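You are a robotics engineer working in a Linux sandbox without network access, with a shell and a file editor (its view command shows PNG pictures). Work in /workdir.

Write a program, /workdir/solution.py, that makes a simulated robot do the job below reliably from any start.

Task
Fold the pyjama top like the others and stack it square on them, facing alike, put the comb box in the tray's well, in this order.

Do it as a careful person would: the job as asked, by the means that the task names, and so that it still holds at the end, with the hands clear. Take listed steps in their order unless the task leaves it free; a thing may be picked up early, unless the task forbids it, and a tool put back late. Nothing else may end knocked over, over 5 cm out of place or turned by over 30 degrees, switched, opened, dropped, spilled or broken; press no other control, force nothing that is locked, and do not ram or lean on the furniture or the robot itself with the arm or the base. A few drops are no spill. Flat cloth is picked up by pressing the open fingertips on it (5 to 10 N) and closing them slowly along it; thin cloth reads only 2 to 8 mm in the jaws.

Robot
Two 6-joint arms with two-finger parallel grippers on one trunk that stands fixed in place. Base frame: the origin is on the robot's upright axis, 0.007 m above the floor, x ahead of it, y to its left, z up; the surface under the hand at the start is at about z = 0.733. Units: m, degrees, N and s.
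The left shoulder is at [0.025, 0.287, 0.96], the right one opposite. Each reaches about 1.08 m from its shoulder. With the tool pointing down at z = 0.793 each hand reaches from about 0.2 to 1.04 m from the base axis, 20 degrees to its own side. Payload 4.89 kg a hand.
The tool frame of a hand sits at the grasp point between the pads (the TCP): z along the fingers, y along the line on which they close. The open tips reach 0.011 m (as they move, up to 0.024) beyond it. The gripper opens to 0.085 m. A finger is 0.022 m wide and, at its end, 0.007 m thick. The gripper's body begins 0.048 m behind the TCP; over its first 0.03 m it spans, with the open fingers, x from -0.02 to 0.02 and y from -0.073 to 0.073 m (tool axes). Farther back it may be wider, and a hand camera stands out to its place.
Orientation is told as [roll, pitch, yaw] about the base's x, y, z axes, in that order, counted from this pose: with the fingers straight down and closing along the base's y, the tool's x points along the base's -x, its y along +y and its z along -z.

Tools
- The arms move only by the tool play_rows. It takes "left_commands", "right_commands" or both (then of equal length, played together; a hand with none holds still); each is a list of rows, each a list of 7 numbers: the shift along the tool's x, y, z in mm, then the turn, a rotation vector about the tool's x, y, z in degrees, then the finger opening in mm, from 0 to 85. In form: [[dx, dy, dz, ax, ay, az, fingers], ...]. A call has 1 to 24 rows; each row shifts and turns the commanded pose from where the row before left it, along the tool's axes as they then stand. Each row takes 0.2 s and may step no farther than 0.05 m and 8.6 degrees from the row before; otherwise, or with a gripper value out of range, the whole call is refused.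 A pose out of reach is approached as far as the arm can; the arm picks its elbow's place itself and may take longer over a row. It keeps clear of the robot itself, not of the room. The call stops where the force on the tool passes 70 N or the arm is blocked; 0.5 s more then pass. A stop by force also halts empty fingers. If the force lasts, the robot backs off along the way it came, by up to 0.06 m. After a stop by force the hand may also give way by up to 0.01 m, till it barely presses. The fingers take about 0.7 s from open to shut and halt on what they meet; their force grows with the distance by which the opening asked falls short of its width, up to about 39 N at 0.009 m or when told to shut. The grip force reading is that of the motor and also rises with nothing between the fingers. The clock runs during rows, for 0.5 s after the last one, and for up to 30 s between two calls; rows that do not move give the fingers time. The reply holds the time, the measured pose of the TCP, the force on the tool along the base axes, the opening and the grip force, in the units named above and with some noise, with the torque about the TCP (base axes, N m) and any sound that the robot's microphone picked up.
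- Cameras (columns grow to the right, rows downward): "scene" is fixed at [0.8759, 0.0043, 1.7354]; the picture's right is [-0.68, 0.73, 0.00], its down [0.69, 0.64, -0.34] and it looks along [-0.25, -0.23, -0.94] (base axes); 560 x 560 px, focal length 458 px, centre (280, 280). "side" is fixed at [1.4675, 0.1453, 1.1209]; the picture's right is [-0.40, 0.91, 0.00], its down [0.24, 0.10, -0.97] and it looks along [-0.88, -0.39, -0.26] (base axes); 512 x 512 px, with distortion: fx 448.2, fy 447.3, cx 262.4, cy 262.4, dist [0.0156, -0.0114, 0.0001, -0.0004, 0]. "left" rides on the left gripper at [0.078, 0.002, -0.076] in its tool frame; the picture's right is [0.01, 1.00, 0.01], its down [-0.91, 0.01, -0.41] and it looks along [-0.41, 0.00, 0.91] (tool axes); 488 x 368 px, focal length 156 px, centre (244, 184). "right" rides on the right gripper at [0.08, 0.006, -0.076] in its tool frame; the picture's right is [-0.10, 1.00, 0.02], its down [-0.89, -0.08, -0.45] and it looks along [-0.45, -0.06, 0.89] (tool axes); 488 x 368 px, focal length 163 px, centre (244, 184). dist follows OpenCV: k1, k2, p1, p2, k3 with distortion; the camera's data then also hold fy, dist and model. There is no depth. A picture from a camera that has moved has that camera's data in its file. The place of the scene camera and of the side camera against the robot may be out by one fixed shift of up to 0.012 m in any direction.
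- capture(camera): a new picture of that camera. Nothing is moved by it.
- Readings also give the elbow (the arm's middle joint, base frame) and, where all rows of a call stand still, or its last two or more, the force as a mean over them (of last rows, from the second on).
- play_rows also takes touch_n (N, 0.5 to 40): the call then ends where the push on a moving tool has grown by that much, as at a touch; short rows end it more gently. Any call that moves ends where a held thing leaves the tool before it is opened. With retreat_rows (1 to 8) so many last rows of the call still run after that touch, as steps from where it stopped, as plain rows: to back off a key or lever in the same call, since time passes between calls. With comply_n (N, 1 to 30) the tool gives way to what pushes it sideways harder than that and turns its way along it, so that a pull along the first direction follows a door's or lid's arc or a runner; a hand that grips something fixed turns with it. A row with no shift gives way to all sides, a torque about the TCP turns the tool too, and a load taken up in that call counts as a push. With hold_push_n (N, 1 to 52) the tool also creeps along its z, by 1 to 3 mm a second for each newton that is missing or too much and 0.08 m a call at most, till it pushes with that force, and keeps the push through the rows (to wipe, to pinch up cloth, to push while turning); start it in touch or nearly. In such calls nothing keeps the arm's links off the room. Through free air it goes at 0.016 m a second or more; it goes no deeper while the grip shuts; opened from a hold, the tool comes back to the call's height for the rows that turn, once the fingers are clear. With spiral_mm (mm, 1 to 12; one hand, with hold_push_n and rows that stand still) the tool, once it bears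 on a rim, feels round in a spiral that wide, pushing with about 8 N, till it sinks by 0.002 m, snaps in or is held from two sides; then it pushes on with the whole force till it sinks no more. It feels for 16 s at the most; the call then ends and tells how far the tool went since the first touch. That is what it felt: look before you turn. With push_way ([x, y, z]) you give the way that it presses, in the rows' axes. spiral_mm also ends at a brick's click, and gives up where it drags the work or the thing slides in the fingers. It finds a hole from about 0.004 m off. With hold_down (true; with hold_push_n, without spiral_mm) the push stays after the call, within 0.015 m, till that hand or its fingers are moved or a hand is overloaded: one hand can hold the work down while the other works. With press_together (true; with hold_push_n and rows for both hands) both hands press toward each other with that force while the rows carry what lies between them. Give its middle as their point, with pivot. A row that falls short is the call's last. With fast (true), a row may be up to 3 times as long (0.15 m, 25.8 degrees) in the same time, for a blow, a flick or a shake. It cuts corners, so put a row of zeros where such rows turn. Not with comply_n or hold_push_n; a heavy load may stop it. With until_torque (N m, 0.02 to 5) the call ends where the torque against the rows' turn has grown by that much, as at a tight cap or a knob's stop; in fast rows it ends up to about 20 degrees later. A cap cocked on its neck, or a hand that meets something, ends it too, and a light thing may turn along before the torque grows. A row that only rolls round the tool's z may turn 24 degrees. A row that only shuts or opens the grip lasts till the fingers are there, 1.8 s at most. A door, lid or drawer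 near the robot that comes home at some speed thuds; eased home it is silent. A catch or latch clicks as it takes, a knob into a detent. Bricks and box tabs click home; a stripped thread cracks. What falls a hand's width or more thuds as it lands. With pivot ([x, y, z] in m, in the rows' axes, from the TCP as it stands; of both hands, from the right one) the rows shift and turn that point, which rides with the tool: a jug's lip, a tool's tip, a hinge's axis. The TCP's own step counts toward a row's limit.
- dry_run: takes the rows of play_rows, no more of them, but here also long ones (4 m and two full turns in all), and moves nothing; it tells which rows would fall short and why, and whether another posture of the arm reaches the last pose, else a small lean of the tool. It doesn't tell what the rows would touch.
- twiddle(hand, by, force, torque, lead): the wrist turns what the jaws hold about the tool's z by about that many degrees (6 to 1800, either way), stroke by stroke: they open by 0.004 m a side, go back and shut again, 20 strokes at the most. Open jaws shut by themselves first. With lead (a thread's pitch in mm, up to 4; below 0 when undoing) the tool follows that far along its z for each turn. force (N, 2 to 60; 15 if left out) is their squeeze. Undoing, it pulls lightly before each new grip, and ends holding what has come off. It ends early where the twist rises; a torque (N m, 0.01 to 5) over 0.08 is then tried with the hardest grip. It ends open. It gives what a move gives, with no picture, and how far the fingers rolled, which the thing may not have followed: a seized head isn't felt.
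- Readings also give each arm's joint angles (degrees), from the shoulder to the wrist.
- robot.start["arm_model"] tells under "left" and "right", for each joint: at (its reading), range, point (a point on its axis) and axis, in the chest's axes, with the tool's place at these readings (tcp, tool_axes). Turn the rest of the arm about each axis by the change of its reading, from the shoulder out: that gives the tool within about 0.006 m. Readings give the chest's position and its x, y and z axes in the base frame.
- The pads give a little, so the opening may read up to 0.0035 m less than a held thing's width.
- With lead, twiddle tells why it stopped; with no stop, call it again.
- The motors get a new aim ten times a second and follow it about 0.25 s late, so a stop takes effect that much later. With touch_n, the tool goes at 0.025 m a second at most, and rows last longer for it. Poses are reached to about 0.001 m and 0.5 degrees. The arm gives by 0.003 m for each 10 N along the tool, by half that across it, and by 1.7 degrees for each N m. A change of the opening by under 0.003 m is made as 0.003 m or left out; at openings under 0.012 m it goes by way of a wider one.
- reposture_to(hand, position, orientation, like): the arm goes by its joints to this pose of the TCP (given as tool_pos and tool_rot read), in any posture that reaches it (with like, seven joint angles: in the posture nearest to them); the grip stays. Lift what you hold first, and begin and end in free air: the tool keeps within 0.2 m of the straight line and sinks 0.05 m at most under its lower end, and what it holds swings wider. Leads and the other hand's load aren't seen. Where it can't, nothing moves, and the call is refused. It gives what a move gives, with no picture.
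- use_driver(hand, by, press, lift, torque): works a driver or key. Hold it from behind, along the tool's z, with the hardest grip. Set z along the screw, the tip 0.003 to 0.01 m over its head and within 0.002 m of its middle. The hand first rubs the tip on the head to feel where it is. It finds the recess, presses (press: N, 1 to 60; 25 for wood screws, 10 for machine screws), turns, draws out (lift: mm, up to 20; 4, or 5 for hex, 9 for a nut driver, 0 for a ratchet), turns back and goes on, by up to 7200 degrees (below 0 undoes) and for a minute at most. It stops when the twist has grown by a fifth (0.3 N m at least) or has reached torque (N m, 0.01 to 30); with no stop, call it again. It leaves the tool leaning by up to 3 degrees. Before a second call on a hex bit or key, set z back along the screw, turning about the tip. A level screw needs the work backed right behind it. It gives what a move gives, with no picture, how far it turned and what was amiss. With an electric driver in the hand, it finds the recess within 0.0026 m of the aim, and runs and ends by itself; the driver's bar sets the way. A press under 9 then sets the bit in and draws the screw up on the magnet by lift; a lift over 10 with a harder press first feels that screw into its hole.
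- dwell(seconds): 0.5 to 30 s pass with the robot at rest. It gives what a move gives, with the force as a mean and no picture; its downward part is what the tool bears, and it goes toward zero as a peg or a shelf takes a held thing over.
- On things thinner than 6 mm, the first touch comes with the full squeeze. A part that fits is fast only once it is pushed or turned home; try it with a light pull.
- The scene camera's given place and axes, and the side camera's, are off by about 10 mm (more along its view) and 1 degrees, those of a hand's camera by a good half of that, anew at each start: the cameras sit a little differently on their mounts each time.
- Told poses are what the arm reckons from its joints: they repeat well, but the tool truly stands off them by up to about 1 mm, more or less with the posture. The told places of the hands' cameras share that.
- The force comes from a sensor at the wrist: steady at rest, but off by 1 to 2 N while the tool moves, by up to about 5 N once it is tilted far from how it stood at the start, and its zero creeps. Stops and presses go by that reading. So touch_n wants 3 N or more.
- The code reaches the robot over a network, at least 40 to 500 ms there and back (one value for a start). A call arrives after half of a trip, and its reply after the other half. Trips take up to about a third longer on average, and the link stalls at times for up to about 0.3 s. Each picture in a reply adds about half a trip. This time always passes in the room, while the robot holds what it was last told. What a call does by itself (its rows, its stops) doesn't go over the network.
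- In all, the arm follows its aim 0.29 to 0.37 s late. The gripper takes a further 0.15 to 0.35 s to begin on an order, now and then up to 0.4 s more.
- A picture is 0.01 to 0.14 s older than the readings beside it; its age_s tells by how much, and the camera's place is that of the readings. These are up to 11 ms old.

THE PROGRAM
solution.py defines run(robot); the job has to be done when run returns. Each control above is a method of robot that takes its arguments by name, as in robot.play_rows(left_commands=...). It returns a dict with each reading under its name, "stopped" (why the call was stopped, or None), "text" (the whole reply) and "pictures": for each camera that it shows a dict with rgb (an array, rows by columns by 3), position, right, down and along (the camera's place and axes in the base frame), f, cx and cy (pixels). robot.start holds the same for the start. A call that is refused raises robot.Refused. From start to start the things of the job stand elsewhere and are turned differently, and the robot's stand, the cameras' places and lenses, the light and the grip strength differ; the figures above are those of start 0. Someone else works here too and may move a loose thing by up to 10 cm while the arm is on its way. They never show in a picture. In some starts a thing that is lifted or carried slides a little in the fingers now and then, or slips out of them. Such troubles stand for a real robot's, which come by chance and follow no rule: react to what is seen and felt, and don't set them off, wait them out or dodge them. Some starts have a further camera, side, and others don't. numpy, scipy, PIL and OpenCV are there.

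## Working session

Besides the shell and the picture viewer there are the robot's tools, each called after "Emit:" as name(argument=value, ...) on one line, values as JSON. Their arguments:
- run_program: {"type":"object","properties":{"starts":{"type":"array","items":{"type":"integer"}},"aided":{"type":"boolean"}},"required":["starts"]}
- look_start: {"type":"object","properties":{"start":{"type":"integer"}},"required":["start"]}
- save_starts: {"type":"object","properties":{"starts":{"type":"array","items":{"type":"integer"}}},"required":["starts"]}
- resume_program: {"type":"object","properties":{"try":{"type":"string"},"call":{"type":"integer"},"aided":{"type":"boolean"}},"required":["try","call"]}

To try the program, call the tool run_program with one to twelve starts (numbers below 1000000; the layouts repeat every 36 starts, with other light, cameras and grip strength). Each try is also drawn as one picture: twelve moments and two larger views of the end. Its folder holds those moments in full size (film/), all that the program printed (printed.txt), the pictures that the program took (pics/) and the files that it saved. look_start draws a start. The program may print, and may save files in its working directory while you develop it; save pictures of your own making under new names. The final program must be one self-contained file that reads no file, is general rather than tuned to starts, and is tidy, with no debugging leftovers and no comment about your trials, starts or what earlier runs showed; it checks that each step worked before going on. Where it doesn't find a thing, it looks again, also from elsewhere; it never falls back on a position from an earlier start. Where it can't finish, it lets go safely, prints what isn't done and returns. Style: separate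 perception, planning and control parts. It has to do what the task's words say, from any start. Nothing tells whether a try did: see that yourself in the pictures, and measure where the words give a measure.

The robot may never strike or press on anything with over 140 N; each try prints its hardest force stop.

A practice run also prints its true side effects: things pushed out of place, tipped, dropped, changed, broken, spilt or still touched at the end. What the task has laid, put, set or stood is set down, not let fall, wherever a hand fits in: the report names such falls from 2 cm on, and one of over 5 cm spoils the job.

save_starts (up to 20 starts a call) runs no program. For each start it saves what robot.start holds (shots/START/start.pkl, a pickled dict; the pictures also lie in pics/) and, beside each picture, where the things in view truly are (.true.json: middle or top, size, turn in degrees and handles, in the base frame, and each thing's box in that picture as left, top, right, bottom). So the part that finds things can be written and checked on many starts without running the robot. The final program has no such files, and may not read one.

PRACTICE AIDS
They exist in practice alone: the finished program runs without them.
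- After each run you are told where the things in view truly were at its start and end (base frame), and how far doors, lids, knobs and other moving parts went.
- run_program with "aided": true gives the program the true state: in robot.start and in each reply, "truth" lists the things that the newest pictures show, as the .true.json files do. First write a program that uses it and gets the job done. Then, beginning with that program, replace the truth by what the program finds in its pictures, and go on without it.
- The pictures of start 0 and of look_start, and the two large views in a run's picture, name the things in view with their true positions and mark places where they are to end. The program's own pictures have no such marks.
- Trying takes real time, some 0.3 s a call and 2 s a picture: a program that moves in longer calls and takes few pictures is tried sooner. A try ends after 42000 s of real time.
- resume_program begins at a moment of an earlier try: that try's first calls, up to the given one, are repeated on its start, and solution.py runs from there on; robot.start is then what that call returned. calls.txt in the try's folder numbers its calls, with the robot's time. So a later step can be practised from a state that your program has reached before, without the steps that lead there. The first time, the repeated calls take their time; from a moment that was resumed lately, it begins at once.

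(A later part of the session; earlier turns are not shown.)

```bash
cd /workdir; cat src/00_head.py src/10_view.py src/12_calib.py
```

```text
"""Fold the pyjama top, stack it on the pile in the tray, and put the comb box in the tray's well."""
from dataclasses import dataclass, replace
from itertools import combinations, product

import cv2
import numpy as np
from scipy import ndimage, optimize
from scipy.spatial import cKDTree
from scipy.spatial.transform import Rotation

HANDS = ("left", "right")
UP = np.array([0.0, 0.0, 1.0])
FINGERTIP = 0.024  # how far the shut fingers reach beyond the TCP

# Rough sizes of the things, in metres; each is measured anew.
TABLE_SIZE, TABLE_HEIGHT = (0.8, 1.2), 0.74
RIM_HEIGHT, PILE_HEIGHT = 0.0195, 0.04
BOX_SIZE, BOX_HEIGHT = (0.11, 0.033), 0.018


# =====================================================================================
# Geometry
# =====================================================================================

def unit(v):
    v = np.asarray(v, float)
    return v / np.maximum(np.linalg.norm(v, axis=-1, keepdims=True), 1e-12)


def length(v):
    return np.linalg.norm(v, axis=-1)


def across(v):
    """A flat vector turned a quarter turn to the left."""
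    v = np.asarray(v, float)
    return np.stack([-v[..., 1], v[..., 0]], -1)


def heading(degrees):
    return np.stack([np.cos(np.radians(degrees)), np.sin(np.radians(degrees))], -1)


def bearing(v):
    return np.degrees(np.arctan2(v[..., 1], v[..., 0]))


def wrap(degrees):
    return (degrees + 180.0) % 360.0 - 180.0


def at(xy, z=0.0):
    """Flat points or vectors, given a height."""
    xy = np.asarray(xy, float)[..., :2]
    return np.concatenate([xy, np.broadcast_to(np.asarray(z, float)[..., None], xy.shape[:-1] + (1,))], -1)


def dotted(polygon, spacing):
    """Points along a closed polygon, no farther apart than this."""
    polygon = np.asarray(polygon, float)
    return np.vstack([np.linspace(a, b, int(np.ceil(length(b - a) / spacing)), endpoint=False)
                      for a, b in zip(polygon, np.roll(polygon, -1, axis=0))])


def turn_about(axis, degrees):
    return Rotation.from_rotvec(unit(axis) * np.radians(degrees)).as_matrix()


def tool_axes(pointing, closing):
    """The tool's axes, as columns, for fingers that point and close along these directions."""
    z = unit(pointing)
    y = unit(closing - z * (closing @ z))
    return np.column_stack([np.cross(y, z), y, z])


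@dataclass
class Frame:
    """Level axes: the first runs along the bearing, the second to the left of it."""
    origin: np.ndarray
    angle: float

    def place(self, local):
        return self.origin + np.asarray(local, float) @ heading(np.array([self.angle, self.angle + 90]))

    def local(self, places):
        return (np.asarray(places)[..., :2] - self.origin) @ heading(np.array([self.angle, self.angle + 90])).T


@dataclass
class Oblong:
    """A level rectangle: its middle, the bearing of its first side, its two sides, and its height."""
    centre: np.ndarray
    angle: float
    size: np.ndarray
    z: float = 0.0

    @classmethod
    def around(cls, places, z=0.0):
        """The smallest one round these places, its longer side first."""
        centre, size, angle = cv2.minAreaRect(1000 * np.asarray(places, np.float32))
        return cls(np.array(centre) / 1000, angle + 90 * (size[1] > size[0]), np.sort(size)[::-1] / 1000, z)

    @property
    def axes(self):
        return np.array([heading(self.angle), heading(self.angle + 90)])

    def local(self, places):
        return (np.asarray(places)[..., :2] - self.centre) @ self.axes.T

    def place(self, local):
        return self.centre + np.asarray(local, float) @ self.axes

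    def corners(self, margin=0.0):
        return self.place(np.array([(1, 1), (-1, 1), (-1, -1), (1, -1)]) * (self.size / 2 + margin))

    def outside(self, places):
        """The distance from the outline: negative inside it."""
        beyond = np.abs(self.local(places)) - self.size / 2
        return length(np.maximum(beyond, 0)) + np.minimum(beyond.max(-1), 0)


# =====================================================================================
# Perception: pictures and maps
# =====================================================================================

class Grid:
    """A map seen from above. Its columns run along the given bearing."""

    def __init__(self, centre, size, step, angle=0.0):
        self.step = step
        self.axes = np.array([heading(angle), heading(angle + 90)])
        self.columns, self.rows = (np.broadcast_to(size, 2) / step).astype(int)
        self.origin = np.asarray(centre, float)[:2] - step * (np.array([self.columns, self.rows]) - 1) / 2 @ self.axes

    def place(self, cells):
        return self.origin + self.step * np.asarray(cells, float) @ self.axes

    def cell(self, places):
        return (np.asarray(places, float)[..., :2] - self.origin) @ self.axes.T / self.step

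    def places(self):
        return self.place(np.stack(np.meshgrid(np.arange(self.columns), np.arange(self.rows)), -1))

    def sample(self, image, places):
        cells = self.cell(places)
        return ndimage.map_coordinates(image, [cells[..., 1], cells[..., 0]], order=1, mode="nearest", output=float)

    def redraw(self, image, other):
        """An image of this map, as the other map would show it."""
        matrix = np.column_stack([self.axes @ other.axes.T * other.step / self.step, self.cell(other.origin)])
        return cv2.warpAffine(image.astype(np.float32, copy=False), matrix, (other.columns, other.rows),
                              flags=cv2.INTER_LINEAR | cv2.WARP_INVERSE_MAP)

    def paint(self, polygon):
        mask = np.zeros((self.rows, self.columns), np.uint8)
        return cv2.fillPoly(mask, [np.round(16 * self.cell(polygon)).astype(np.int32)], 1, shift=4) > 0


class View:
    """A picture, the place of the camera that took it, and the part of it that the gripper leaves free."""

    def __init__(self, picture):
        self.rgb = np.asarray(picture["rgb"], np.float32)
        self.focal, self.middle = picture["f"], np.array([picture["cx"], picture["cy"]]) - 0.5
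        axes = np.column_stack([picture[key] for key in ("right", "down", "along")])
        self.told = np.array(picture["position"], float), Rotation.from_matrix(axes).as_matrix()
        self.pos, self.axes = self.told
        self.free = np.ones(self.rgb.shape[:2], np.uint8)
        self.wood, self.contrast = None, None

    def correct(self, error):
        """Allow for the camera's error on its mount: a shift and a rotation vector, in its own axes."""
        pos, axes = self.told
        self.pos, self.axes = pos + axes @ error[:3], axes @ Rotation.from_rotvec(error[3:]).as_matrix()
        return self

    def hide(self, points):
        hull = cv2.convexHull(np.clip(self.project(points), -3000, 3000).astype(np.int32))
        cv2.fillConvexPoly(self.free, hull, 0)

    def hide_fingers(self, pos, axes, width):
        inner, tip = width / 2 - 0.003, 0.028 - width / 7
        finger = [(0.014, inner + y, z) for y in (0, 0.014) for z in (tip, tip - 0.045)]
        links = [(0.02, inner + 0.003, tip - 0.04), (0.02, inner + 0.033, tip - 0.04), (0.024, 0.082, -0.055),
                 (0.024, 0.082, -0.07), (0.024, 0.01, -0.07)]
        for part, side in product((finger, links), (1, -1)):
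            self.hide(pos + np.array([(s * x, side * y, z) for x, y, z in part for s in (1, -1)]) @ axes.T)
        self.hide(pos + np.array(list(product((-0.035, 0.035), (-0.045, 0.045), (-0.05, -0.07)))) @ axes.T)

    def project(self, points):
        local = (points - self.pos) @ self.axes
        return self.middle + self.focal * local[..., :2] / np.maximum(local[..., 2:], 1e-3)

    def rays(self, pixels):
        return at((pixels - self.middle) / self.focal, 1.0) @ self.axes.T

    def cast(self, pixels, z):
        """Where these pixels lie on a level plane."""
        rays = self.rays(pixels)
        return self.pos[:2] + rays[..., :2] * ((z - self.pos[2]) / np.minimum(rays[..., 2], -1e-3))[..., None]

    def plan(self, grid, z):
        """The picture as a map of a level plane, and the mask of what it shows of that plane."""
        pixels = np.clip(self.project(at(grid.places(), z)), -9, 9999).astype(np.float32)
        return (cv2.remap(self.rgb, pixels, None, cv2.INTER_CUBIC, borderMode=cv2.BORDER_REPLICATE).clip(1, 255),
                cv2.remap(self.free, pixels, None, cv2.INTER_NEAREST) > 0)

    def learn_colours(self, table):
        """Note the table's colour in this picture, and how much bluer the cloth is."""
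        rgb, seen = self.plan(Grid(table.centre, table.size - 0.03, 0.006, table.angle), table.z)
        self.wood = wood(rgb, seen)
        bluer = blueness(rgb) - blueness(self.wood)
        cloth = seen & (bluer > 0.17) & (rgb[..., 0] < 0.65 * self.wood[0]) & (rgb[..., 1] > 0.35 * self.wood[1])
        self.contrast = np.median(bluer[cloth]) if cloth.sum() > 60 else 0.4
        return self

    def clothness(self, rgb):
        """About 0 for wood and 1 for cloth."""
        return (blueness(rgb) - blueness(self.wood)) / self.contrast * (rgb[..., 0] < 0.9 * self.wood[0])


def blur(image, sigma):
    return cv2.GaussianBlur(image.astype(np.float32), (0, 0), sigma)


def grow(mask, cells):
    """A mask widened by so many cells, or narrowed if that is negative."""
    size = 2 * int(round(abs(cells))) + 1
    disc = cv2.getStructuringElement(cv2.MORPH_ELLIPSE, (size, size))
    return (cv2.dilate if cells > 0 else cv2.erode)(mask.astype(np.uint8), disc) > 0


def pieces(mask):
    """The connected parts of a mask, the largest first."""
    count, labels, stats, _ = cv2.connectedComponentsWithStats(mask.astype(np.uint8), connectivity=4)
    return [labels == 1 + i for i in np.argsort(-stats[1:, cv2.CC_STAT_AREA])[:8]]


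def blueness(rgb):
    return (rgb[..., 2] - rgb[..., 0]) / (rgb[..., 2] + rgb[..., 0] + 20.0)


def wood(rgb, seen):
    """The table's colour in a map: the bright, warm colour that fills much of it."""
    warm = rgb[seen & (blueness(rgb) < -0.03)]
    if len(warm) < 100:
        return np.full(3, 255.0)
    return np.median(warm[warm.sum(-1) >= 0.75 * np.percentile(warm.sum(-1), 85)], axis=0)


def blend(views, grid, z, measure):
    """The mean of a measure of the views' maps, in which near views count most, and the mask of what any shows."""
    total, weight = 0.0, 1e-9
    for view in views:
        value, seen = measure(view, *view.plan(grid, z))
        trust = seen * ((view.pos[2] - z) / length(at(grid.places(), z) - view.pos) ** 3) ** 2
        total, weight = total + trust * value, weight + trust
    return total / weight, weight > 1e-8


# =====================================================================================
# Perception: the table, and the hand cameras' errors from its grain
# =====================================================================================

def find_table(views, z):
    """The table's top: the oblong whose edges, brighter inside, fall on the same lines in all views."""
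    grid = Grid((1.0, 0.0), (1.5, 2.2), 0.005)
    places = grid.places()
    slope, weight = np.zeros(places.shape), np.full(places.shape[:2], 0.1)
    for view in views:
        rgb, seen = view.plan(grid, z)
        trust = grow(seen, -2) / (1 + (length(places - view.pos[:2]) / (view.pos[2] - z)) ** 2)
        slope += trust[..., None] * np.stack(np.gradient(blur(np.log(rgb.sum(-1)), 0.7))[::-1], -1).clip(-0.15, 0.15)
        weight += trust
    slope /= weight[..., None]
    places, slope = places[length(slope) > 0.03], slope[length(slope) > 0.03]

    def sides(way, usual):
        profile = np.bincount(np.round(places @ way / grid.step).astype(int) + 500, slope @ way, 1000)
        return max((np.max(score := profile[:-n] - profile[n:]), (np.argmax(score) - 500 + n / 2) * grid.step,
                    n * grid.step) for n in range(int(0.92 * usual / grid.step), int(1.08 * usual / grid.step)))

    fits = {angle: np.array([sides(heading(angle), TABLE_SIZE[0]), sides(heading(angle + 90), TABLE_SIZE[1])])
            for angle in np.arange(-30, 30, 0.4)}
    angle = max(fits, key=lambda angle: fits[angle][:, 0].sum())
    return Oblong(fits[angle][:, 1] @ heading(np.array([angle, angle + 90])), angle, fits[angle][:, 2], z)


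def _grain(view, grid, z):
    """A map of the bare table's grain, and where it is sharp enough to be matched."""
    rgb, seen = view.plan(grid, z)
    seen &= length(grid.places() - view.pos[:2]) < 1.4 * (view.pos[2] - z)
    share = blur(rgb / wood(rgb, seen), 1.5)
    bare = grow(seen & (share.mean(-1) > 0.7) & (np.ptp(share, axis=-1) < 0.13), -5)
    light = np.log(rgb.sum(-1))
    return blur(light, 0.8) - blur(light, 4.0), bare


def _match_patch(one, other, cell, half, search):
    """Where a patch of one map lies in the other, and a matrix that weighs how sure that is in each direction."""
    cut = lambda image, r: image[cell[1] - r:cell[1] + r + 1, cell[0] - r:cell[0] + r + 1]
    fit = cv2.matchTemplate(cut(other, half + search), cut(one, half), cv2.TM_CCOEFF_NORMED)
    _, best, _, (u, v) = cv2.minMaxLoc(fit)
    if best < 0.65 or not (0 < u < 2 * search and 0 < v < 2 * search):
        return None
    peak = fit[v - 1:v + 2, u - 1:u + 2].astype(float)
    slope = np.array([peak[1, 2] - peak[1, 0], peak[2, 1] - peak[0, 1]]) / 2
    twist = (peak[0, 2] + peak[2, 0] - peak[0, 0] - peak[2, 2]) / 4
    bend = np.array([[2 * best - peak[1, 0] - peak[1, 2], twist], [twist, 2 * best - peak[0, 1] - peak[2, 1]]])
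    if np.linalg.eigvalsh(bend)[0] < 0.004:
        return None
    return cell + np.array([u, v]) - search + np.linalg.solve(bend, slope), np.linalg.cholesky(bend / (1.02 - best)).T


def match_grain(views, z):
    """For each pair of views: the pixels in both that show the same spots of the table, and their weights."""
    grid, half, search = Grid((0.85, 0.0), (1.0, 1.6), 0.002), 16, 16
    maps = [_grain(view, grid, z) for view in views]
    rim = half + search
    cells = np.mgrid[rim:grid.columns - rim:24, rim:grid.rows - rim:24].reshape(2, -1).T
    usable = [ndimage.minimum_filter(bare, 2 * half + 1)[cells[:, 1], cells[:, 0]] for _, bare in maps]
    pairs = []
    for i, j in combinations(range(len(views)), 2):
        found = [(cell, *match) for cell in cells[usable[i] & usable[j]]
                 if (match := _match_patch(maps[i][0], maps[j][0], cell, half, search))]
        if len(found) >= 4:
            here, there, weights = map(np.array, zip(*found))
            pairs.append((i, j, views[i].project(at(grid.place(here), z)),
                          views[j].project(at(grid.place(there), z)), weights))
    return pairs


def calibrate(views, hands, z, doubt):
    """Each hand camera's error and the table's height (known to within doubt) that make the views agree."""
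    pairs = match_grain(views, z)
    usual = np.array([0.006] * 3 + [0.01] * 3)
    unpack = lambda x: (dict(zip(HANDS, x[:12].reshape(2, 6) * usual)), z + x[12] * doubt)

    def misses(x):
        errors, height = unpack(x)
        for view, hand in zip(views, hands):
            view.correct(errors[hand])
        return np.concatenate([np.zeros((0, 2))] + [
            np.einsum("nij,nj->ni", weights, views[i].cast(here, height) - views[j].cast(there, height))
            for i, j, here, there, weights in pairs]) / 0.001

    x = np.zeros(13)
    for tolerance in (20.0, 6.0, 2.0, 1.0, 0.6):
        trust = 1 / (1 + (length(misses(x))[:, None] / tolerance) ** 2)
        x = optimize.least_squares(lambda x: np.r_[(misses(x) * trust).ravel(), x], x, max_nfev=4).x
    DBG(n=len(trust), good=int((length(misses(x)) < 0.8).sum()), med=np.median(length(misses(x))))
    return unpack(x)
```

```bash
cd /workdir; cat src/14_things.py src/20_cloth.py
```

```text
# =====================================================================================
# Perception: tray, pile and comb box
# =====================================================================================

@dataclass
class Tray:
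    """The rim's bearing points away from the well, and the pile's toward its collar."""
    rim: Oblong
    well: Oblong
    pile: Oblong = None
    clarity: float = 0.0


def _ridges(view, rgb, seen):
    light = np.log(rgb.sum(-1))
    return (blur(light, 1.2) - blur(light, 3.0)).clip(-0.06, 0.06), grow(seen & (view.clothness(rgb) < 0.6), -5)


def fit_tray(views, middle, z):
    """The tray round a pile: the tops of its rim and of its divider are five thin, bright lines."""
    grid = Grid(middle, 0.58, 0.001)
    ridges = blend(views, grid, z + RIM_HEIGHT, _ridges)[0].astype(np.float32)

    def line_pair(profile, low, high, gaps):
        return max((np.max(score := profile[low:high] + profile[low + gap:high + gap]), low + np.argmax(score), gap)
                   for gap in gaps)

    def fit(angle):
        turned = Grid(middle, (0.52, 0.38), 0.001, angle)
        image = grid.redraw(ridges, turned)
        lengthwise, crosswise = image[95:285].mean(0), image[:, 70:380].mean(1)
        ends, near, depth = line_pair(lengthwise, 20, 100, range(62, 80))
        sides, right, width = line_pair(crosswise, 40, 115, range(200, 256))
        far = near + 315 + np.argmax(lengthwise[near + 315:near + 372])
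        oblong = lambda span, wall: Oblong(turned.place([near + span / 2, right + width / 2]), angle,
                                           np.array([span, width]) / 1000 + wall, z + RIM_HEIGHT)
        return Tray(oblong(far - near, 0.005), oblong(depth, -0.005), clarity=(ends + sides + lengthwise[far]) / 5)

    best = lambda angles: max(map(fit, angles), key=lambda tray: tray.clarity)
    return best(best(np.arange(-180, 180, 1.5)).rim.angle + np.arange(-1.5, 1.6, 0.25))


def cloth_map(views, grid, z):
    """Where the views show cloth on a level plane, and what they show of that plane at all."""
    share, seen = blend(views, grid, z, lambda view, rgb, seen: (view.clothness(rgb).clip(-0.1, 1.0), seen))
    return blur(share, 0.0015 / grid.step) > 0.45, seen


def _bands(view, rgb, seen):
    """How much brighter each spot of cloth is than the cloth round it."""
    cloth = grow(seen & (view.clothness(rgb) > 0.6), -2)
    mean = lambda sigma: blur(np.log(rgb.sum(-1)) * cloth, sigma) / (blur(cloth, sigma) + 1e-6)
    return mean(3) - mean(9), cloth


def measure_pile(views, tray, z):
    """The pile's outline, with its bearing toward the edge that has the collar's dark band in its middle."""
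    grid = Grid(tray.rim.centre, tray.rim.size + 0.02, 0.001, tray.rim.angle)
    blobs = pieces(grow(grow(cloth_map(views, grid, z)[0], -8), 8))
    if not blobs:
        return None
    local = tray.rim.local(grid.places()[blobs[0]])
    low, high = np.percentile(local, [0.2, 99.8], axis=0)
    pile = Oblong(tray.rim.place((low + high) / 2), tray.rim.angle, high - low, z)
    shade = blend(views, grid, z, _bands)[0]
    arc = heading(np.linspace(110, 250, 25))

    def collar(end):
        return max(-grid.sample(shade, pile.place(end * (arc * (depth, 0.05) + (pile.size[0] / 2, 0)))).mean()
                   for depth in np.arange(0.035, 0.07, 0.003))

    DBG(collar=np.round([collar(1), collar(-1)], 3))
    return pile if collar(1) >= collar(-1) else replace(pile, angle=pile.angle + 180)


def find_tray(views, table):
    """The tray, as what lies round one of the patches of cloth."""
    grid = Grid(table.centre, table.size, 0.004, table.angle)
    blobs = pieces(grow(cloth_map(views, grid, table.z + PILE_HEIGHT)[0], -12))
    trays = [fit_tray(views, grid.places()[blob].mean(0), table.z) for blob in blobs[:3]]
    DBG(clarity=[round(float(t.clarity), 4) for t in trays])
    tray = max(trays, key=lambda tray: tray.clarity, default=None)
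    if tray is None or tray.clarity < 0.008:
        return None
    tray.pile = measure_pile(views, tray, table.z + PILE_HEIGHT)
    return tray if tray.pile else None


def _pallor(view, rgb, seen):
    """How much more blue light a spot has than the wood, unless it is blue cloth."""
    return np.where(rgb[..., 0] > 0.85 * view.wood[0], (rgb[..., 2] - view.wood[2]) / view.wood.mean(), 0.0), seen


def find_box(views, grid, z, allowed):
    """The comb box's top: a pale oblong of about its size, in the allowed part of the map."""
    pallor, seen = blend(views, grid, z + BOX_HEIGHT, _pallor)
    pallor = blur(pallor * (seen & allowed), 0.001 / grid.step)
    broad = blur(pallor, 0.008 / grid.step)
    for _ in range(4):
        peak = np.unravel_index(np.argmax(broad), broad.shape)
        if broad[peak] < 0.1:
            break
        labels = ndimage.label(grow(grow(pallor > 0.55 * broad[peak], 0.003 / grid.step), -0.003 / grid.step))[0]
        blob = ndimage.binary_fill_holes(labels == max(labels[peak], 1))
        places = grid.places()[blob]
        spread, axes = np.linalg.eigh(np.cov(places.T))
        box = Oblong(places.mean(0), bearing(axes[:, 1]), np.sqrt(12 * spread[::-1]), z + BOX_HEIGHT)
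        if np.all(np.abs(box.size - BOX_SIZE) < (0.022, 0.012)):
            return box
        broad[grow(blob, 0.02 / grid.step)] = 0
    return None


# =====================================================================================
# Perception: the pyjama top
# =====================================================================================

@dataclass
class Grip:
    """A spot on the cloth's outline, and the direction in which it points away from the cloth."""
    place: np.ndarray
    outward: np.ndarray
    sharpness: float = 0.0


class Shape:
    """The outline of the top as it lies."""

    def __init__(self, grid, mask):
        self.grid, self.mask = grid, mask
        self.places = grid.places()[mask]
        self.centre, self.area = self.places.mean(0), mask.sum() * grid.step ** 2
        self.depth = grid.step * (ndimage.distance_transform_edt(mask) - ndimage.distance_transform_edt(~mask)
                                  - mask + 0.5)
        contour = max(cv2.findContours(mask.astype(np.uint8), cv2.RETR_EXTERNAL, cv2.CHAIN_APPROX_NONE)[0], key=len)
        self.outline = grid.place(ndimage.gaussian_filter1d(contour[:, 0].astype(float), 1.0, axis=0, mode="wrap"))
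        self.slope = -unit(np.stack(np.gradient(blur(self.depth, 3))[::-1], -1)) @ grid.axes
        self.normals = self.slope[contour[:, 0, 1], contour[:, 0, 0]]

    def grip(self, place, sharpness=0.0):
        return Grip(place, unit(place - self.places[length(self.places - place) < 0.035].mean(0)), sharpness)

    def extreme(self, way, near=None, within=0.04):
        """The spot that lies farthest in a direction, perhaps only of those near a place."""
        outline = self.outline
        if near is not None:
            outline = outline[length(outline - near) < within + length(outline - near).min()]
        return self.grip(outline[np.argmax(outline @ way)])

    def tips(self):
        """The spots that stick out, the sharpest first: sharp is what leads in a wide range of directions."""
        leaders = self.outline[np.argmax(self.outline @ heading(np.arange(0, 360, 2)).T, axis=0)]
        tips = []
        while len(leaders):
            close = length(leaders[:, None] - leaders) < 0.014
            group = close[np.argmax(close.sum(1))]
            tips.append(self.grip(np.median(leaders[group], axis=0), 2.0 * group.sum()))
            leaders = leaders[~group]
        return [tip for tip in tips if tip.sharpness >= 16]


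def find_top(views, table, tray):
    """The largest patch of cloth that is not the pile, and whether the views show all of it."""
    grid = Grid(table.centre, table.size - 0.008, 0.002, table.angle)
    cloth, seen = cloth_map(views, grid, table.z + 0.003)
    for view in views:
        shadow = view.cast(view.project(at(tray.rim.corners(-0.012), table.z + 0.035)), table.z)
        outline = cv2.convexHull(np.vstack([shadow, tray.rim.corners()]).astype(np.float32))[:, 0]
        cloth &= ~grid.paint(outline)
    blobs = pieces(grow(grow(cloth, -2), 2))
    if not blobs or blobs[0].sum() * grid.step ** 2 < 0.008:
        return None, False
    mask = ndimage.binary_fill_holes(pieces(cloth & grow(blobs[0], 3))[0])
    return Shape(grid, mask), not (grow(mask, 3) & ~seen).any()


class Pattern:
    """The cut of a flat top: x runs from the middle of the hem to the collar, y to the left."""

    HEM, ARMPIT, CUFF, SLEEVE, SHOULDER, NECK = HALF = np.array(
        [(0.0, 0.140), (0.225, 0.144), (0.215, 0.183), (0.290, 0.213), (0.341, 0.116), (0.382, 0.048)])
    OUTLINE = np.vstack([HALF, [(0.375, 0.0)], HALF[::-1] * (1, -1)])
    LENGTH = 0.38

    def __init__(self):
        self.grid = Grid((0.19, 0.0), 1.0, 0.002)
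        self.shape = Shape(self.grid, self.grid.paint(self.OUTLINE))

    def scores(self, shape, poses, tolerance):
        """For poses (x, y, bearing): the length of outline that the shape shares with the pattern, less what spills."""
        places, normals = shape.outline[::4], shape.normals[::4]
        axes = heading(poses[:, 2:] + (0, 90))
        local = np.einsum("pnj,pij->pni", places - poses[:, None, :2], axes)
        columns, rows = np.moveaxis(np.round(self.grid.cell(local)).astype(int).clip(0, self.grid.rows - 1), -1, 0)
        depth = self.shape.depth[rows, columns]
        alike = np.einsum("pni,pij,nj->pn", self.shape.slope[rows, columns], axes, normals).clip(0) ** 8
        return 0.009 * (alike / (1 + (depth / tolerance) ** 2) - 0.6 * (-depth / 0.04 - 0.3).clip(0, 1)).sum(1)

    def fits(self, shape):
        """The ways in which the pattern can lie on the shape, the best first."""
        poses = np.array([(*(tip.place - Frame(0, angle).place(corner * (1, side))), angle)
                          for tip, side in product(shape.tips(), (1, -1))
                          for corner, points in ((self.HEM, 135), (self.SLEEVE, 75), (self.NECK, 15))
                          for angle in bearing(tip.outward) - side * points + np.arange(-48, 49, 4)])
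        fits, nudges = [], np.array(list(product((0, -1, 1), repeat=3))) * (1, 1, 250)
        poses = poses[np.argsort(-self.scores(shape, poses, 0.015))]
        while len(fits) < 6 and len(poses):
            pose = poses[0]
            for step in (0.012, 0.008, 0.008, 0.004, 0.004, 0.004, 0.002, 0.002):
                scores = self.scores(shape, pose + step * nudges, 0.01)
                pose = pose + step * nudges[np.argmax(scores)]
            fits.append(Lie(shape, Frame(pose[:2], wrap(pose[2])), scores.max()))
            poses = poses[1:][(length(poses[1:, :2] - pose[:2]) > 0.06) | (np.abs(wrap(poses[1:, 2] - pose[2])) > 22)]
        return sorted(fits, key=lambda lie: -lie.score)


@dataclass
class Lie:
    """One reading of how the top lies: the frame of its pattern, and the length of outline that agrees with it."""
    shape: Shape
    frame: Frame
    score: float

    def corner(self, spot):
        """The grip at a corner of the pattern, if one shows near where it should be."""
        place = self.frame.place(spot)
        way = unit(place - self.frame.place((0.19, 0.0)))
        tips = [tip for tip in self.shape.tips() if tip.sharpness > 50 and length(tip.place - place) < 0.075]
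        if tips:
            return min(tips, key=lambda tip: length(tip.place - place))
        grip = self.shape.extreme(way, place, 0.03)
        return grip if length(grip.place - place) < 0.04 else None

    def edge(self, start, way):
        """Where a line from a spot of the pattern, in one of its directions, leaves the cloth; in the pattern's frame."""
        line = np.asarray(start) + np.outer(np.arange(0, 0.3, 0.001), unit(way))
        return line[np.argmax(self.shape.grid.sample(self.shape.depth, self.frame.place(line)) < 0)]

    def collar(self):
        """The middle of the collar's edge, unless that end is turned over."""
        spot = self.edge((0.25, 0.0), (1, 0))
        return spot if spot[0] > 0.34 else None


def neckline(views, lie, z):
    """How clearly the front's deep, round neckline shows below the collar's edge."""
    grid = Grid(lie.frame.place(lie.collar()), 0.26, 0.001, lie.frame.angle)
    shade = blend(views, grid, z + 0.004, _bands)[0]
    arc = heading(np.linspace(115, 245, 27))
    marks = [-grid.sample(shade, lie.frame.place(lie.collar() + arc * (depth, width) + (0, aside)))
             for depth, width, aside in product(np.arange(0.038, 0.066, 0.003), (0.044, 0.05, 0.056), np.arange(-0.024, 0.025, 0.003))]
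    return np.max(np.percentile(marks, 30, axis=1))
```

```bash
cd /workdir; cat src/40_kin.py src/42_room.py src/44_spread.py
```

```text
# =====================================================================================
# Planning: what the arms can reach
# =====================================================================================

@dataclass
class Aim:
    """Where a hand is to be; what is left out stays as it is. The opening is in mm."""
    pos: object = None
    axes: object = None
    opening: object = None

    @classmethod
    def tips_at(cls, point, axes, opening=None):
        """The aim that brings the lowest edge of the fingertips to this point."""
        return cls(np.asarray(point) - cls(np.zeros(3), axes).tips, axes, opening)

    @property
    def tips(self):
        return self.pos + FINGERTIP * self.axes[:, 2] - 0.011 * np.clip(5 * self.axes[2, 0], -1, 1) * self.axes[:, 0]

    def shifted(self, shift, opening=None):
        return Aim(self.pos + shift, self.axes, opening)
class Reach:
    """What one arm can reach: a shoulder on an upright axis, two links in a plane, and an offset wrist."""

    ROLL_LIMIT = 168.0

    def __init__(self, model, chest):
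        points, axes = np.array(model["point"]), np.array(model["axis"])
        normal = unit(axes[1])
        in_plane = lambda v: length(v - normal * (v @ normal))
        self.base = points[0] + chest
        self.upper, self.fore = in_plane(points[3] - points[1]), in_plane(points[4] - points[3])
        self.offset = (points[5] - points[0]) @ normal
        self.wrist = abs((points[6] - points[5]) @ axes[5])
        self.tool = abs((np.array(model["tcp"]) - points[5]) @ axes[6])

    def outward(self, point):
        """The flat direction in which the arm stretches when its wrist is over this point."""
        way = np.asarray(point)[..., :2] - self.base[:2]
        return heading(bearing(way) - np.degrees(np.arcsin(np.clip(self.offset / length(way), -1, 1))))

    def _wrist(self, pos, pointing):
        centre = pos - self.tool * pointing
        normal = at(across(self.outward(centre)))
        link = unit(np.cross(pointing, normal))
        return centre - self.wrist * link - self.offset * normal, link

    def slack(self, pos, pointing):
        """How much farther the arm could stretch from this pose."""
        return self.upper + self.fore - length(self._wrist(pos, pointing)[0] - self.base)

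    def roll(self, pos, axes):
        """The last joint's turn from its middle."""
        link = self._wrist(pos, axes[:, 2])[1]
        return np.degrees(np.arctan2(np.cross(link, axes[:, 0]) @ axes[:, 2], -link @ axes[:, 0]))

    def rolled(self, pos, pointing, roll):
        """The tool's axes for a pointing direction and a turn of the last joint."""
        x = turn_about(-pointing, roll) @ -self._wrist(pos, pointing)[1]
        return np.column_stack([x, np.cross(pointing, x), pointing])

    def leaning(self, pos, lean, roll=0.0):
        """The tool's axes with the fingers leaning outward from straight down."""
        pointing = at(self.outward(pos) * np.sin(np.radians(lean)), -np.cos(np.radians(lean)))
        return self.rolled(pos, pointing, roll)



    def yaw(self, aim):
        """The tool's yaw, were its outward lean taken away."""
        return self.roll(aim.pos, aim.axes) + bearing(self.outward(aim.pos))

    def holding(self, point, lean, yaw):
        """The aim that has the fingertips at this point."""
        roll = np.clip(yaw - bearing(self.outward(point)), -self.ROLL_LIMIT, self.ROLL_LIMIT)
        return Aim.tips_at(point, self.leaning(point, lean, roll))

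    def least_lean(self, point):
        """The least outward lean with which the fingertips get to this point with some stretch to spare."""
        leans = np.arange(0.0, 86.0)
        sine, cosine, tool = np.sin(np.radians(leans)), np.cos(np.radians(leans)), self.tool + FINGERTIP
        out, rise = (point[:2] - self.base[:2]) @ self.outward(point), point[2] - self.base[2]
        stretch = np.hypot(out - tool * sine - self.wrist * cosine, rise + tool * cosine - self.wrist * sine)
        return leans[np.argmax(np.minimum(self.upper + self.fore - stretch, 0.04))]

    def body(self, aim, opening=0.03):
        """The middles and radii of balls that fill the hand, its camera and the arm; the fingers come first."""
        half = opening / 2
        jaw = ((half, 0.013, 0.011), (half + 0.002, -0.008, 0.012), (half + 0.016, -0.035, 0.018), (0.046, -0.063, 0.022))
        hand = np.array([(0, side * y, z, radius) for y, z, radius in jaw for side in (1, -1)] +
                        [(0, 0, -0.075, 0.028), (0, 0, -0.115, 0.042), (0.078, 0, -0.088, 0.026), (0, 0, -0.17, 0.045),
                         (0, 0, -0.22, 0.05), (0, 0, -0.26, 0.05)])
        wrist, link = self._wrist(aim.pos, aim.axes[:, 2])
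        way, normal = unit(wrist - self.base), unit(np.cross(UP, wrist - self.base))
        far = min(length(wrist - self.base), self.upper + self.fore)
        foot = (far ** 2 + self.upper ** 2 - self.fore ** 2) / (2 * far)
        elbow = self.base + foot * way + np.sqrt(max(self.upper ** 2 - foot ** 2, 0)) * np.cross(way, normal)
        aside = self.offset * normal
        links = ((wrist + aside, wrist + aside + self.wrist * link, 0.05, 3), (wrist, wrist + aside, 0.05, 3),
                 (elbow, wrist, 0.048, 7), (elbow + 1.1 * aside, elbow, 0.065, 3), (self.base + aside, elbow + aside, 0.06, 6))
        arm = np.vstack([np.linspace([*a, radius], [*b, radius], count, endpoint=False) for a, b, radius, count in links])
        return np.vstack([aim.pos + hand[:, :3] @ aim.axes.T, arm[:, :3]]), np.r_[hand[:, 3], arm[:, 3]]


# =====================================================================================
# Planning: grips, and places to lay the cloth
# =====================================================================================

@dataclass
class Hold:
    """Where one or two hands hold the cloth: side by side on a frame's second axis, over a level at height z."""
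    frame: Frame
    width: float
    z: float
    height: float
    twists: dict

    @classmethod
    def of(cls, aims, reach, z):
        tips = np.array([aims[hand].tips for hand in HANDS if hand in aims])
        angle = wrap(bearing(tips[0] - tips[-1]) - 90) if len(tips) == 2 else 0.0
        return cls(Frame(tips.mean(0)[:2], angle), length(tips[0] - tips[-1]), z, tips.mean(0)[2] - z,
                   {hand: reach[hand].yaw(aim) - angle for hand, aim in aims.items()})

    @property
    def hands(self):
        return list(self.twists)

    def spot(self, hand):
        return np.array([0.0, self.width / 2 if hand == "left" else -self.width / 2])

    def tips(self, hand):
        return at(self.frame.place(self.spot(hand)), self.z + self.height)

    def yaw(self, hand):
        return self.twists[hand] + (self.frame.angle if self.width else 0.0)

    def toward(self, other, part):
        mix = lambda a, b: a + (b - a) * part
        return Hold(Frame(mix(self.frame.origin, other.frame.origin), mix(self.frame.angle, other.frame.angle)),
                    mix(self.width, other.width), mix(self.z, other.z), mix(self.height, other.height),
                    {hand: mix(twist, other.twists[hand]) for hand, twist in self.twists.items()})


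@dataclass
class Drape:
    """How held cloth will lie in its hold's frame, and which spots are to be in reach then: (hand, spot, reach, weight)."""
    outline: np.ndarray
    next_grips: tuple = ()

    @property
    def depth(self):
        return np.max(self.outline, axis=0)[0]


class Planner:
    """Chooses poses that the arms reach and that keep clear of the table, the tray and each other."""

    LOW_REACH, HIGH_REACH = 1.04, 1.068

    def __init__(self, reach, table, tray, box=None):
        self.reach, self.table, self.tray, self.box = reach, table, tray, box

    def things(self):
        return [thing for thing in (self.tray.rim, self.tray.pile, self.box) if thing]

    def room(self, places):
        """How far these places are from the table's edges and from the things on it."""
        return np.min([-self.table.outside(places)] + [thing.outside(places) for thing in self.things()], axis=0)

    def distance(self, hand, places):
        return length(np.asarray(places)[..., :2] - self.reach[hand].base[:2])

    def clear(self, hand, aim, opening=0.03):
        """Whether the arm reaches this pose with no more than its fingertips on the table."""
        if self.reach[hand].slack(aim.pos, aim.axes[:, 2]) < 0.012:
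            return False
        middles, radii = self.reach[hand].body(aim, opening)
        gaps = [np.hypot(np.maximum(thing.outside(middles), 0), np.maximum(middles[:, 2] - thing.z - 0.003, 0)) - radii
                for thing in self.things()]
        return min(np.min(gaps), np.min((middles[:, 2] - radii)[4:] - self.table.z)) > 0.003

    def apart(self, aims):
        """Whether the two arms keep clear of each other."""
        (one, r1), (other, r2) = (self.reach[hand].body(aims[hand]) for hand in HANDS)
        return np.min(length(one[:, None] - other) - r1[:, None] - r2) > 0.027

    def pinch(self, hand, grip, skew=90, opening=30):
        """The cost and the aim of the best pinch at a grip, closing at most skew off its direction; None if none."""
        if self.distance(hand, grip.place) > 1.07:
            return None
        reach, choices = self.reach[hand], []
        for off, lean in sorted(product(range(-skew, skew + 1, 15), range(-45, 46, 5)),
                                key=lambda choice: abs(choice[0]) + 1.5 * abs(choice[1])):
            closing = heading(bearing(grip.outward) + off)
            pointing = at(across(closing) * np.sin(np.radians(lean)), -np.cos(np.radians(lean)))
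            spot = at(grip.place - 0.01 * grip.outward, self.table.z)
            for sign in (1, -1):
                aim = Aim.tips_at(spot, tool_axes(pointing, sign * at(closing)), opening)
                roll = abs(reach.roll(aim.pos, aim.axes))
                if roll < reach.ROLL_LIMIT and self.clear(hand, aim, opening / 1000):
                    choices.append(((abs(off) + 1.5 * abs(lean) + 0.1 * roll) / 100, aim))
            if choices:
                return min(choices, key=lambda choice: choice[0])
        return None

    def pinches(self, grips, **options):
        """The aims with which the hands pinch their grips at once; empty if they cannot."""
        choices = {hand: self.pinch(hand, grip, **options) for hand, grip in grips.items()}
        if not all(choices.values()):
            return {}
        aims = {hand: aim for hand, (_, aim) in choices.items()}
        return aims if self.passable([aims, {hand: self.above(hand, aim) for hand, aim in aims.items()}]) else {}

    def above(self, hand, aim, height=0.09):
        """The pose from which to come down on an aim: straight over it, or as little nearer as reach needs."""
        reach = self.reach[hand]
        short = max(0.0, 0.012 - reach.slack(aim.pos + height * UP, aim.axes[:, 2]))
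        return aim.shifted(at(-1.3 * short * reach.outward(aim.pos), height), aim.opening)

    def passable(self, legs):
        return (all(self.reach[hand].slack(aim.pos, aim.axes[:, 2]) > 0.005 for leg in legs for hand, aim in leg.items())
                and all(self.apart(leg) for leg in legs if len(leg) == 2))

    def route(self, holds, lean=0.0, step=0.044):
        """The legs that carry cloth through these holds. The hands lean outward by at least this, more when high."""
        dense = [holds[0]]
        for old, new in zip(holds, holds[1:]):
            far = max(length(new.tips(hand) - old.tips(hand)) for hand in old.hands)
            dense += [old.toward(new, part) for part in np.linspace(0, 1, 2 + int(far / step))[1:]]
        legs = [{} for _ in dense]
        for hand in holds[0].hands:
            reach, steps = self.reach[hand], np.arange(len(dense))
            leans = [max(reach.least_lean(hold.tips(hand)), min(50.0, lean + 110 * hold.height)) for hold in dense]
            leans = np.max(leans - 140 * step * np.abs(steps[:, None] - steps), axis=1)
            for leg, hold, wanted in zip(legs, dense, leans):
                leg[hand] = reach.holding(hold.tips(hand), min(wanted, 40 + 300 * hold.height), hold.yaw(hand))
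        return legs

    def lift(self, low, high):
        """The holds from a pinch up to where the cloth hangs clear, and the hands' lean. Up first, if the arms allow."""
        ways = [([low, replace(low.toward(high, early), height=0.2), replace(low.toward(high, late), height=0.42), high], lean)
                for (early, late), lean in product(((0, 0.4), (0.3, 0.8), (0.6, 1.0)), (0.0, 32.0))]
        return next((way for way in ways if self.passable(self.route(*way, 0.08))), ways[-1])

    def lay(self, hold, drape, angles):
        """The cost of the best place to lay hanging cloth, the holds on the way down to it, and the hands' lean."""
        origins = Grid(self.table.centre, self.table.size, 0.012, self.table.angle).places().reshape(-1, 2)
        origins = origins[(self.room(origins) > 0.03) & (length(origins) < 1.12)][:, None]
        outline, choices = dotted(drape.outline, 0.07), []
        runs = np.linspace(drape.depth + 0.03, drape.depth - 0.12, 11)
        for angle in angles:
            frame = Frame(origins, angle)
            for hand in hold.hands:
                end = frame.place([hold.spot(hand)])[:, 0]
                frame = Frame(frame.origin[(self.room(end) > 0.03) & (self.distance(hand, end) < self.LOW_REACH)], angle)
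            within = np.all([self.distance(hand, frame.place(hold.spot(hand) + np.outer(runs, (1, 0)))) < self.HIGH_REACH
                             for hand in hold.hands], axis=0)
            run = np.where(within.any(1), runs[within.argmax(1)], 0.0)
            cost = np.exp((0.012 - self.room(frame.place(outline))).clip(None, 0.2) / 0.012).sum(1)
            cost += ((runs[0] - run) / 0.07) ** 2 + 0.3 * self.distance("left", frame.place([(0.2, 0)]))[:, 0]
            for hand, spot, reach, weight in drape.next_grips:
                cost += weight * np.logaddexp(0, (self.distance(hand, frame.place([spot]))[:, 0] - reach) / 0.03)
            choices += [(cost[i], run[i], Frame(frame.origin[i, 0], angle)) for i in np.argsort(cost)[:12:5]]
        for (cost, run, frame), lean in product(sorted(choices, key=lambda choice: choice[0]), (0.0, 32.0)):
            way = [replace(hold, frame=Frame(frame.place((ahead, 0.0)), frame.angle), height=height) for ahead, height in
                   ((run, drape.depth + 0.04), (run - 0.05, drape.depth - 0.03), (0.13, 0.11), (0.015, 0.035), (0, 0.015))]
            if self.passable(self.route(way, lean, 0.06)):
                return cost, way, lean
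        return np.inf, [], 0.0

    def viewpoint(self, hand, place, distance, roll=0.0):
        """The aim that has a hand's camera look down on a place from this far, as steeply as reach allows."""
        reach, target = self.reach[hand], at(place, self.table.z)
        for lean in range(-10, 60, 5):
            axes = reach.leaning(target, lean, roll)
            aim = Aim(target - axes @ (0.078 - 0.17 * distance, 0, distance - 0.076), axes, 85)
            if reach.slack(aim.pos, axes[:, 2]) > 0.02:
                break
        return aim

    def rest(self, hand):
        """A pose out of the way, on the hand's own side."""
        reach = self.reach[hand]
        point = at(reach.base[:2] + (0.55, 0.0), self.table.z + 0.28)
        return Aim(point, reach.leaning(point, 10))


# =====================================================================================
# Planning: from a heap to a flat top, face down
# =====================================================================================

@dataclass
class Hanging:
    """One go at spreading the top: pinch with these aims, let it hang, lay it out."""
    name: str
    aims: dict
    drape: Drape = None
    twists: dict = None

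    def drape_for(self, width):
        """How the top will lie; where that is unknown, a guess from how far apart the hands come."""
        depth = 0.28 if width > 0.38 else 0.36
        guess = [(0, width / 2), (depth / 2, 0.19), (depth, 0.13), (depth, -0.13), (depth / 2, -0.19), (0, -width / 2)]
        return self.drape or Drape(guess, [("right", (0.25, -0.1), 1.0, 0.5), ("right", (0, -width / 2), 0.95, 0.5)])

    @property
    def angles(self):
        return range(-90, 46, 5) if len(self.aims) == 2 else range(-150, -19, 10)


class Spreader:
    """Chooses where to take the top next. Hung by the corners of its hem it falls open; other holds lead to those."""

    ROPE = Drape([(0, 0), (0.25, 0.1), (0.4, 0.08), (0.45, 0), (0.4, -0.08), (0.25, -0.1)],
                 [("right", (0.43, 0), 0.85, 1.0), ("left", (0, 0), 0.87, 1.0)])
    LEGIBLE = 0.36

    def __init__(self, planner):
        self.planner = planner
        self.tried = []

    def rope(self, shape):
        """Hang the top from one of its tips."""
        tips = shape.tips()
        first = self.tried.count("rope") // 2 % max(len(tips), 1)
        for hand, tip in product(HANDS, tips[first:] + tips[:first]):
            if self.planner.room(tip.place) > 0.01 and (aims := self.planner.pinches({hand: tip})):
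                return Hanging("rope", aims, self.ROPE)
        return None

    def _two_hands(self, name, shape, left, right, drape=None):
        angle = wrap(bearing(left.place - right.place) - 90)
        aims = self.planner.pinches({"left": left, "right": right}) if abs(angle) < 115 else {}
        if not aims:
            return None
        hold = Hold.of(aims, self.planner.reach, self.planner.table.z)
        if hold.frame.local(shape.centre)[0] < 0 and drape:
            hold.twists = {hand: twist - np.clip(wrap(2 * twist), -90, 90) for hand, twist in hold.twists.items()}
        return Hanging(name, aims, drape, hold.twists)

    def by_tips(self, shape):
        """Take two sharp tips that lie far apart, but not the same sort of pair time after time."""
        worth = lambda a, b: length(a.place - b.place) + min(a.sharpness, b.sharpness, 80) / 800
        pairs = sorted(combinations(shape.tips(), 2), key=lambda pair: -worth(*pair))
        longest = length(pairs[0][0].place - pairs[0][1].place) if pairs else 0.0
        if self.tried[-1:] == ["tips"]:
            pairs = [pair for pair in pairs if length(pair[0].place - pair[1].place) < 0.85 * longest]
        for pair in pairs:
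            for left, right in (pair, pair[::-1]):
                if length(left.place - right.place) > 0.22 and (hanging := self._two_hands("tips", shape, left, right)):
                    return hanging
        return None

    def by_corners(self, lie, face_up):
        """Take the two known corners that lead soonest to a hold by the hem that lays the top face down."""
        hem, sleeve = ({side: corner * (1, side) for side in (1, -1)} for corner in (Pattern.HEM, Pattern.SLEEVE))
        for_right = {None: (1, -1), True: (1,), False: (-1,)}[face_up]
        choices = []
        for side in (1, -1):
            goes = 3.2 if side not in for_right else 0.2 if len(for_right) == 1 else 1.4
            for name, goes, spots in (("hem", goes, (hem[-side], hem[side])), ("sleeves", 2.8, (sleeve[-side], sleeve[side])),
                                      ("side", 2.0, (sleeve[side], hem[side])), ("side", 2.0, (hem[side], sleeve[side]))):
                grips = [lie.corner(spot) for spot in spots]
                if not all(grips) or length(grips[0].place - grips[1].place) < 0.17:
                    continue
                frame = Frame((spots[0] + spots[1]) / 2, bearing(spots[0] - spots[1]) - 90)
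                laid = lambda spot: np.abs(frame.local(spot)) * (1, 0) + frame.local(spot) * (0, 1) - (0.01, 0)
                wanted = ([("left", laid(spot), 1.0, 0.3) for spot in sleeve.values()] if name == "hem" else
                          [("right", laid(hem[corner]), 0.98, 1 / len(for_right) ** 2) for corner in for_right])
                drape = Drape(cv2.convexHull(laid(Pattern.OUTLINE).astype(np.float32))[:, 0], wanted)
                if hanging := self._two_hands(name, lie.shape, *grips, drape):
                    hold = Hold(frame, length(spots[0] - spots[1]) - 0.02, self.planner.table.z, 0.0, hanging.twists)
                    cost = self.planner.lay(hold, drape, hanging.angles[::2])[0]
                    DBG(name, side, goes, cost)
                    choices.append((goes + 0.8 * np.log1p(cost) + 0.5 * self.tried[-3:].count(name), hanging))
        cost, hanging = min(choices, key=lambda choice: choice[0], default=(np.inf, None))
        return hanging if np.isfinite(cost) else None

    def choose(self, lie, face_up):
        hanging = self.by_corners(lie, face_up) if lie.score > self.LEGIBLE else None
        if not hanging and lie.shape.area > 0.038 and self.tried[-3:] != ["tips"] * 3:
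            hanging = self.by_tips(lie.shape)
        hanging = hanging or self.rope(lie.shape)
        self.tried.append(hanging.name if hanging else "nothing")
        return hanging
```

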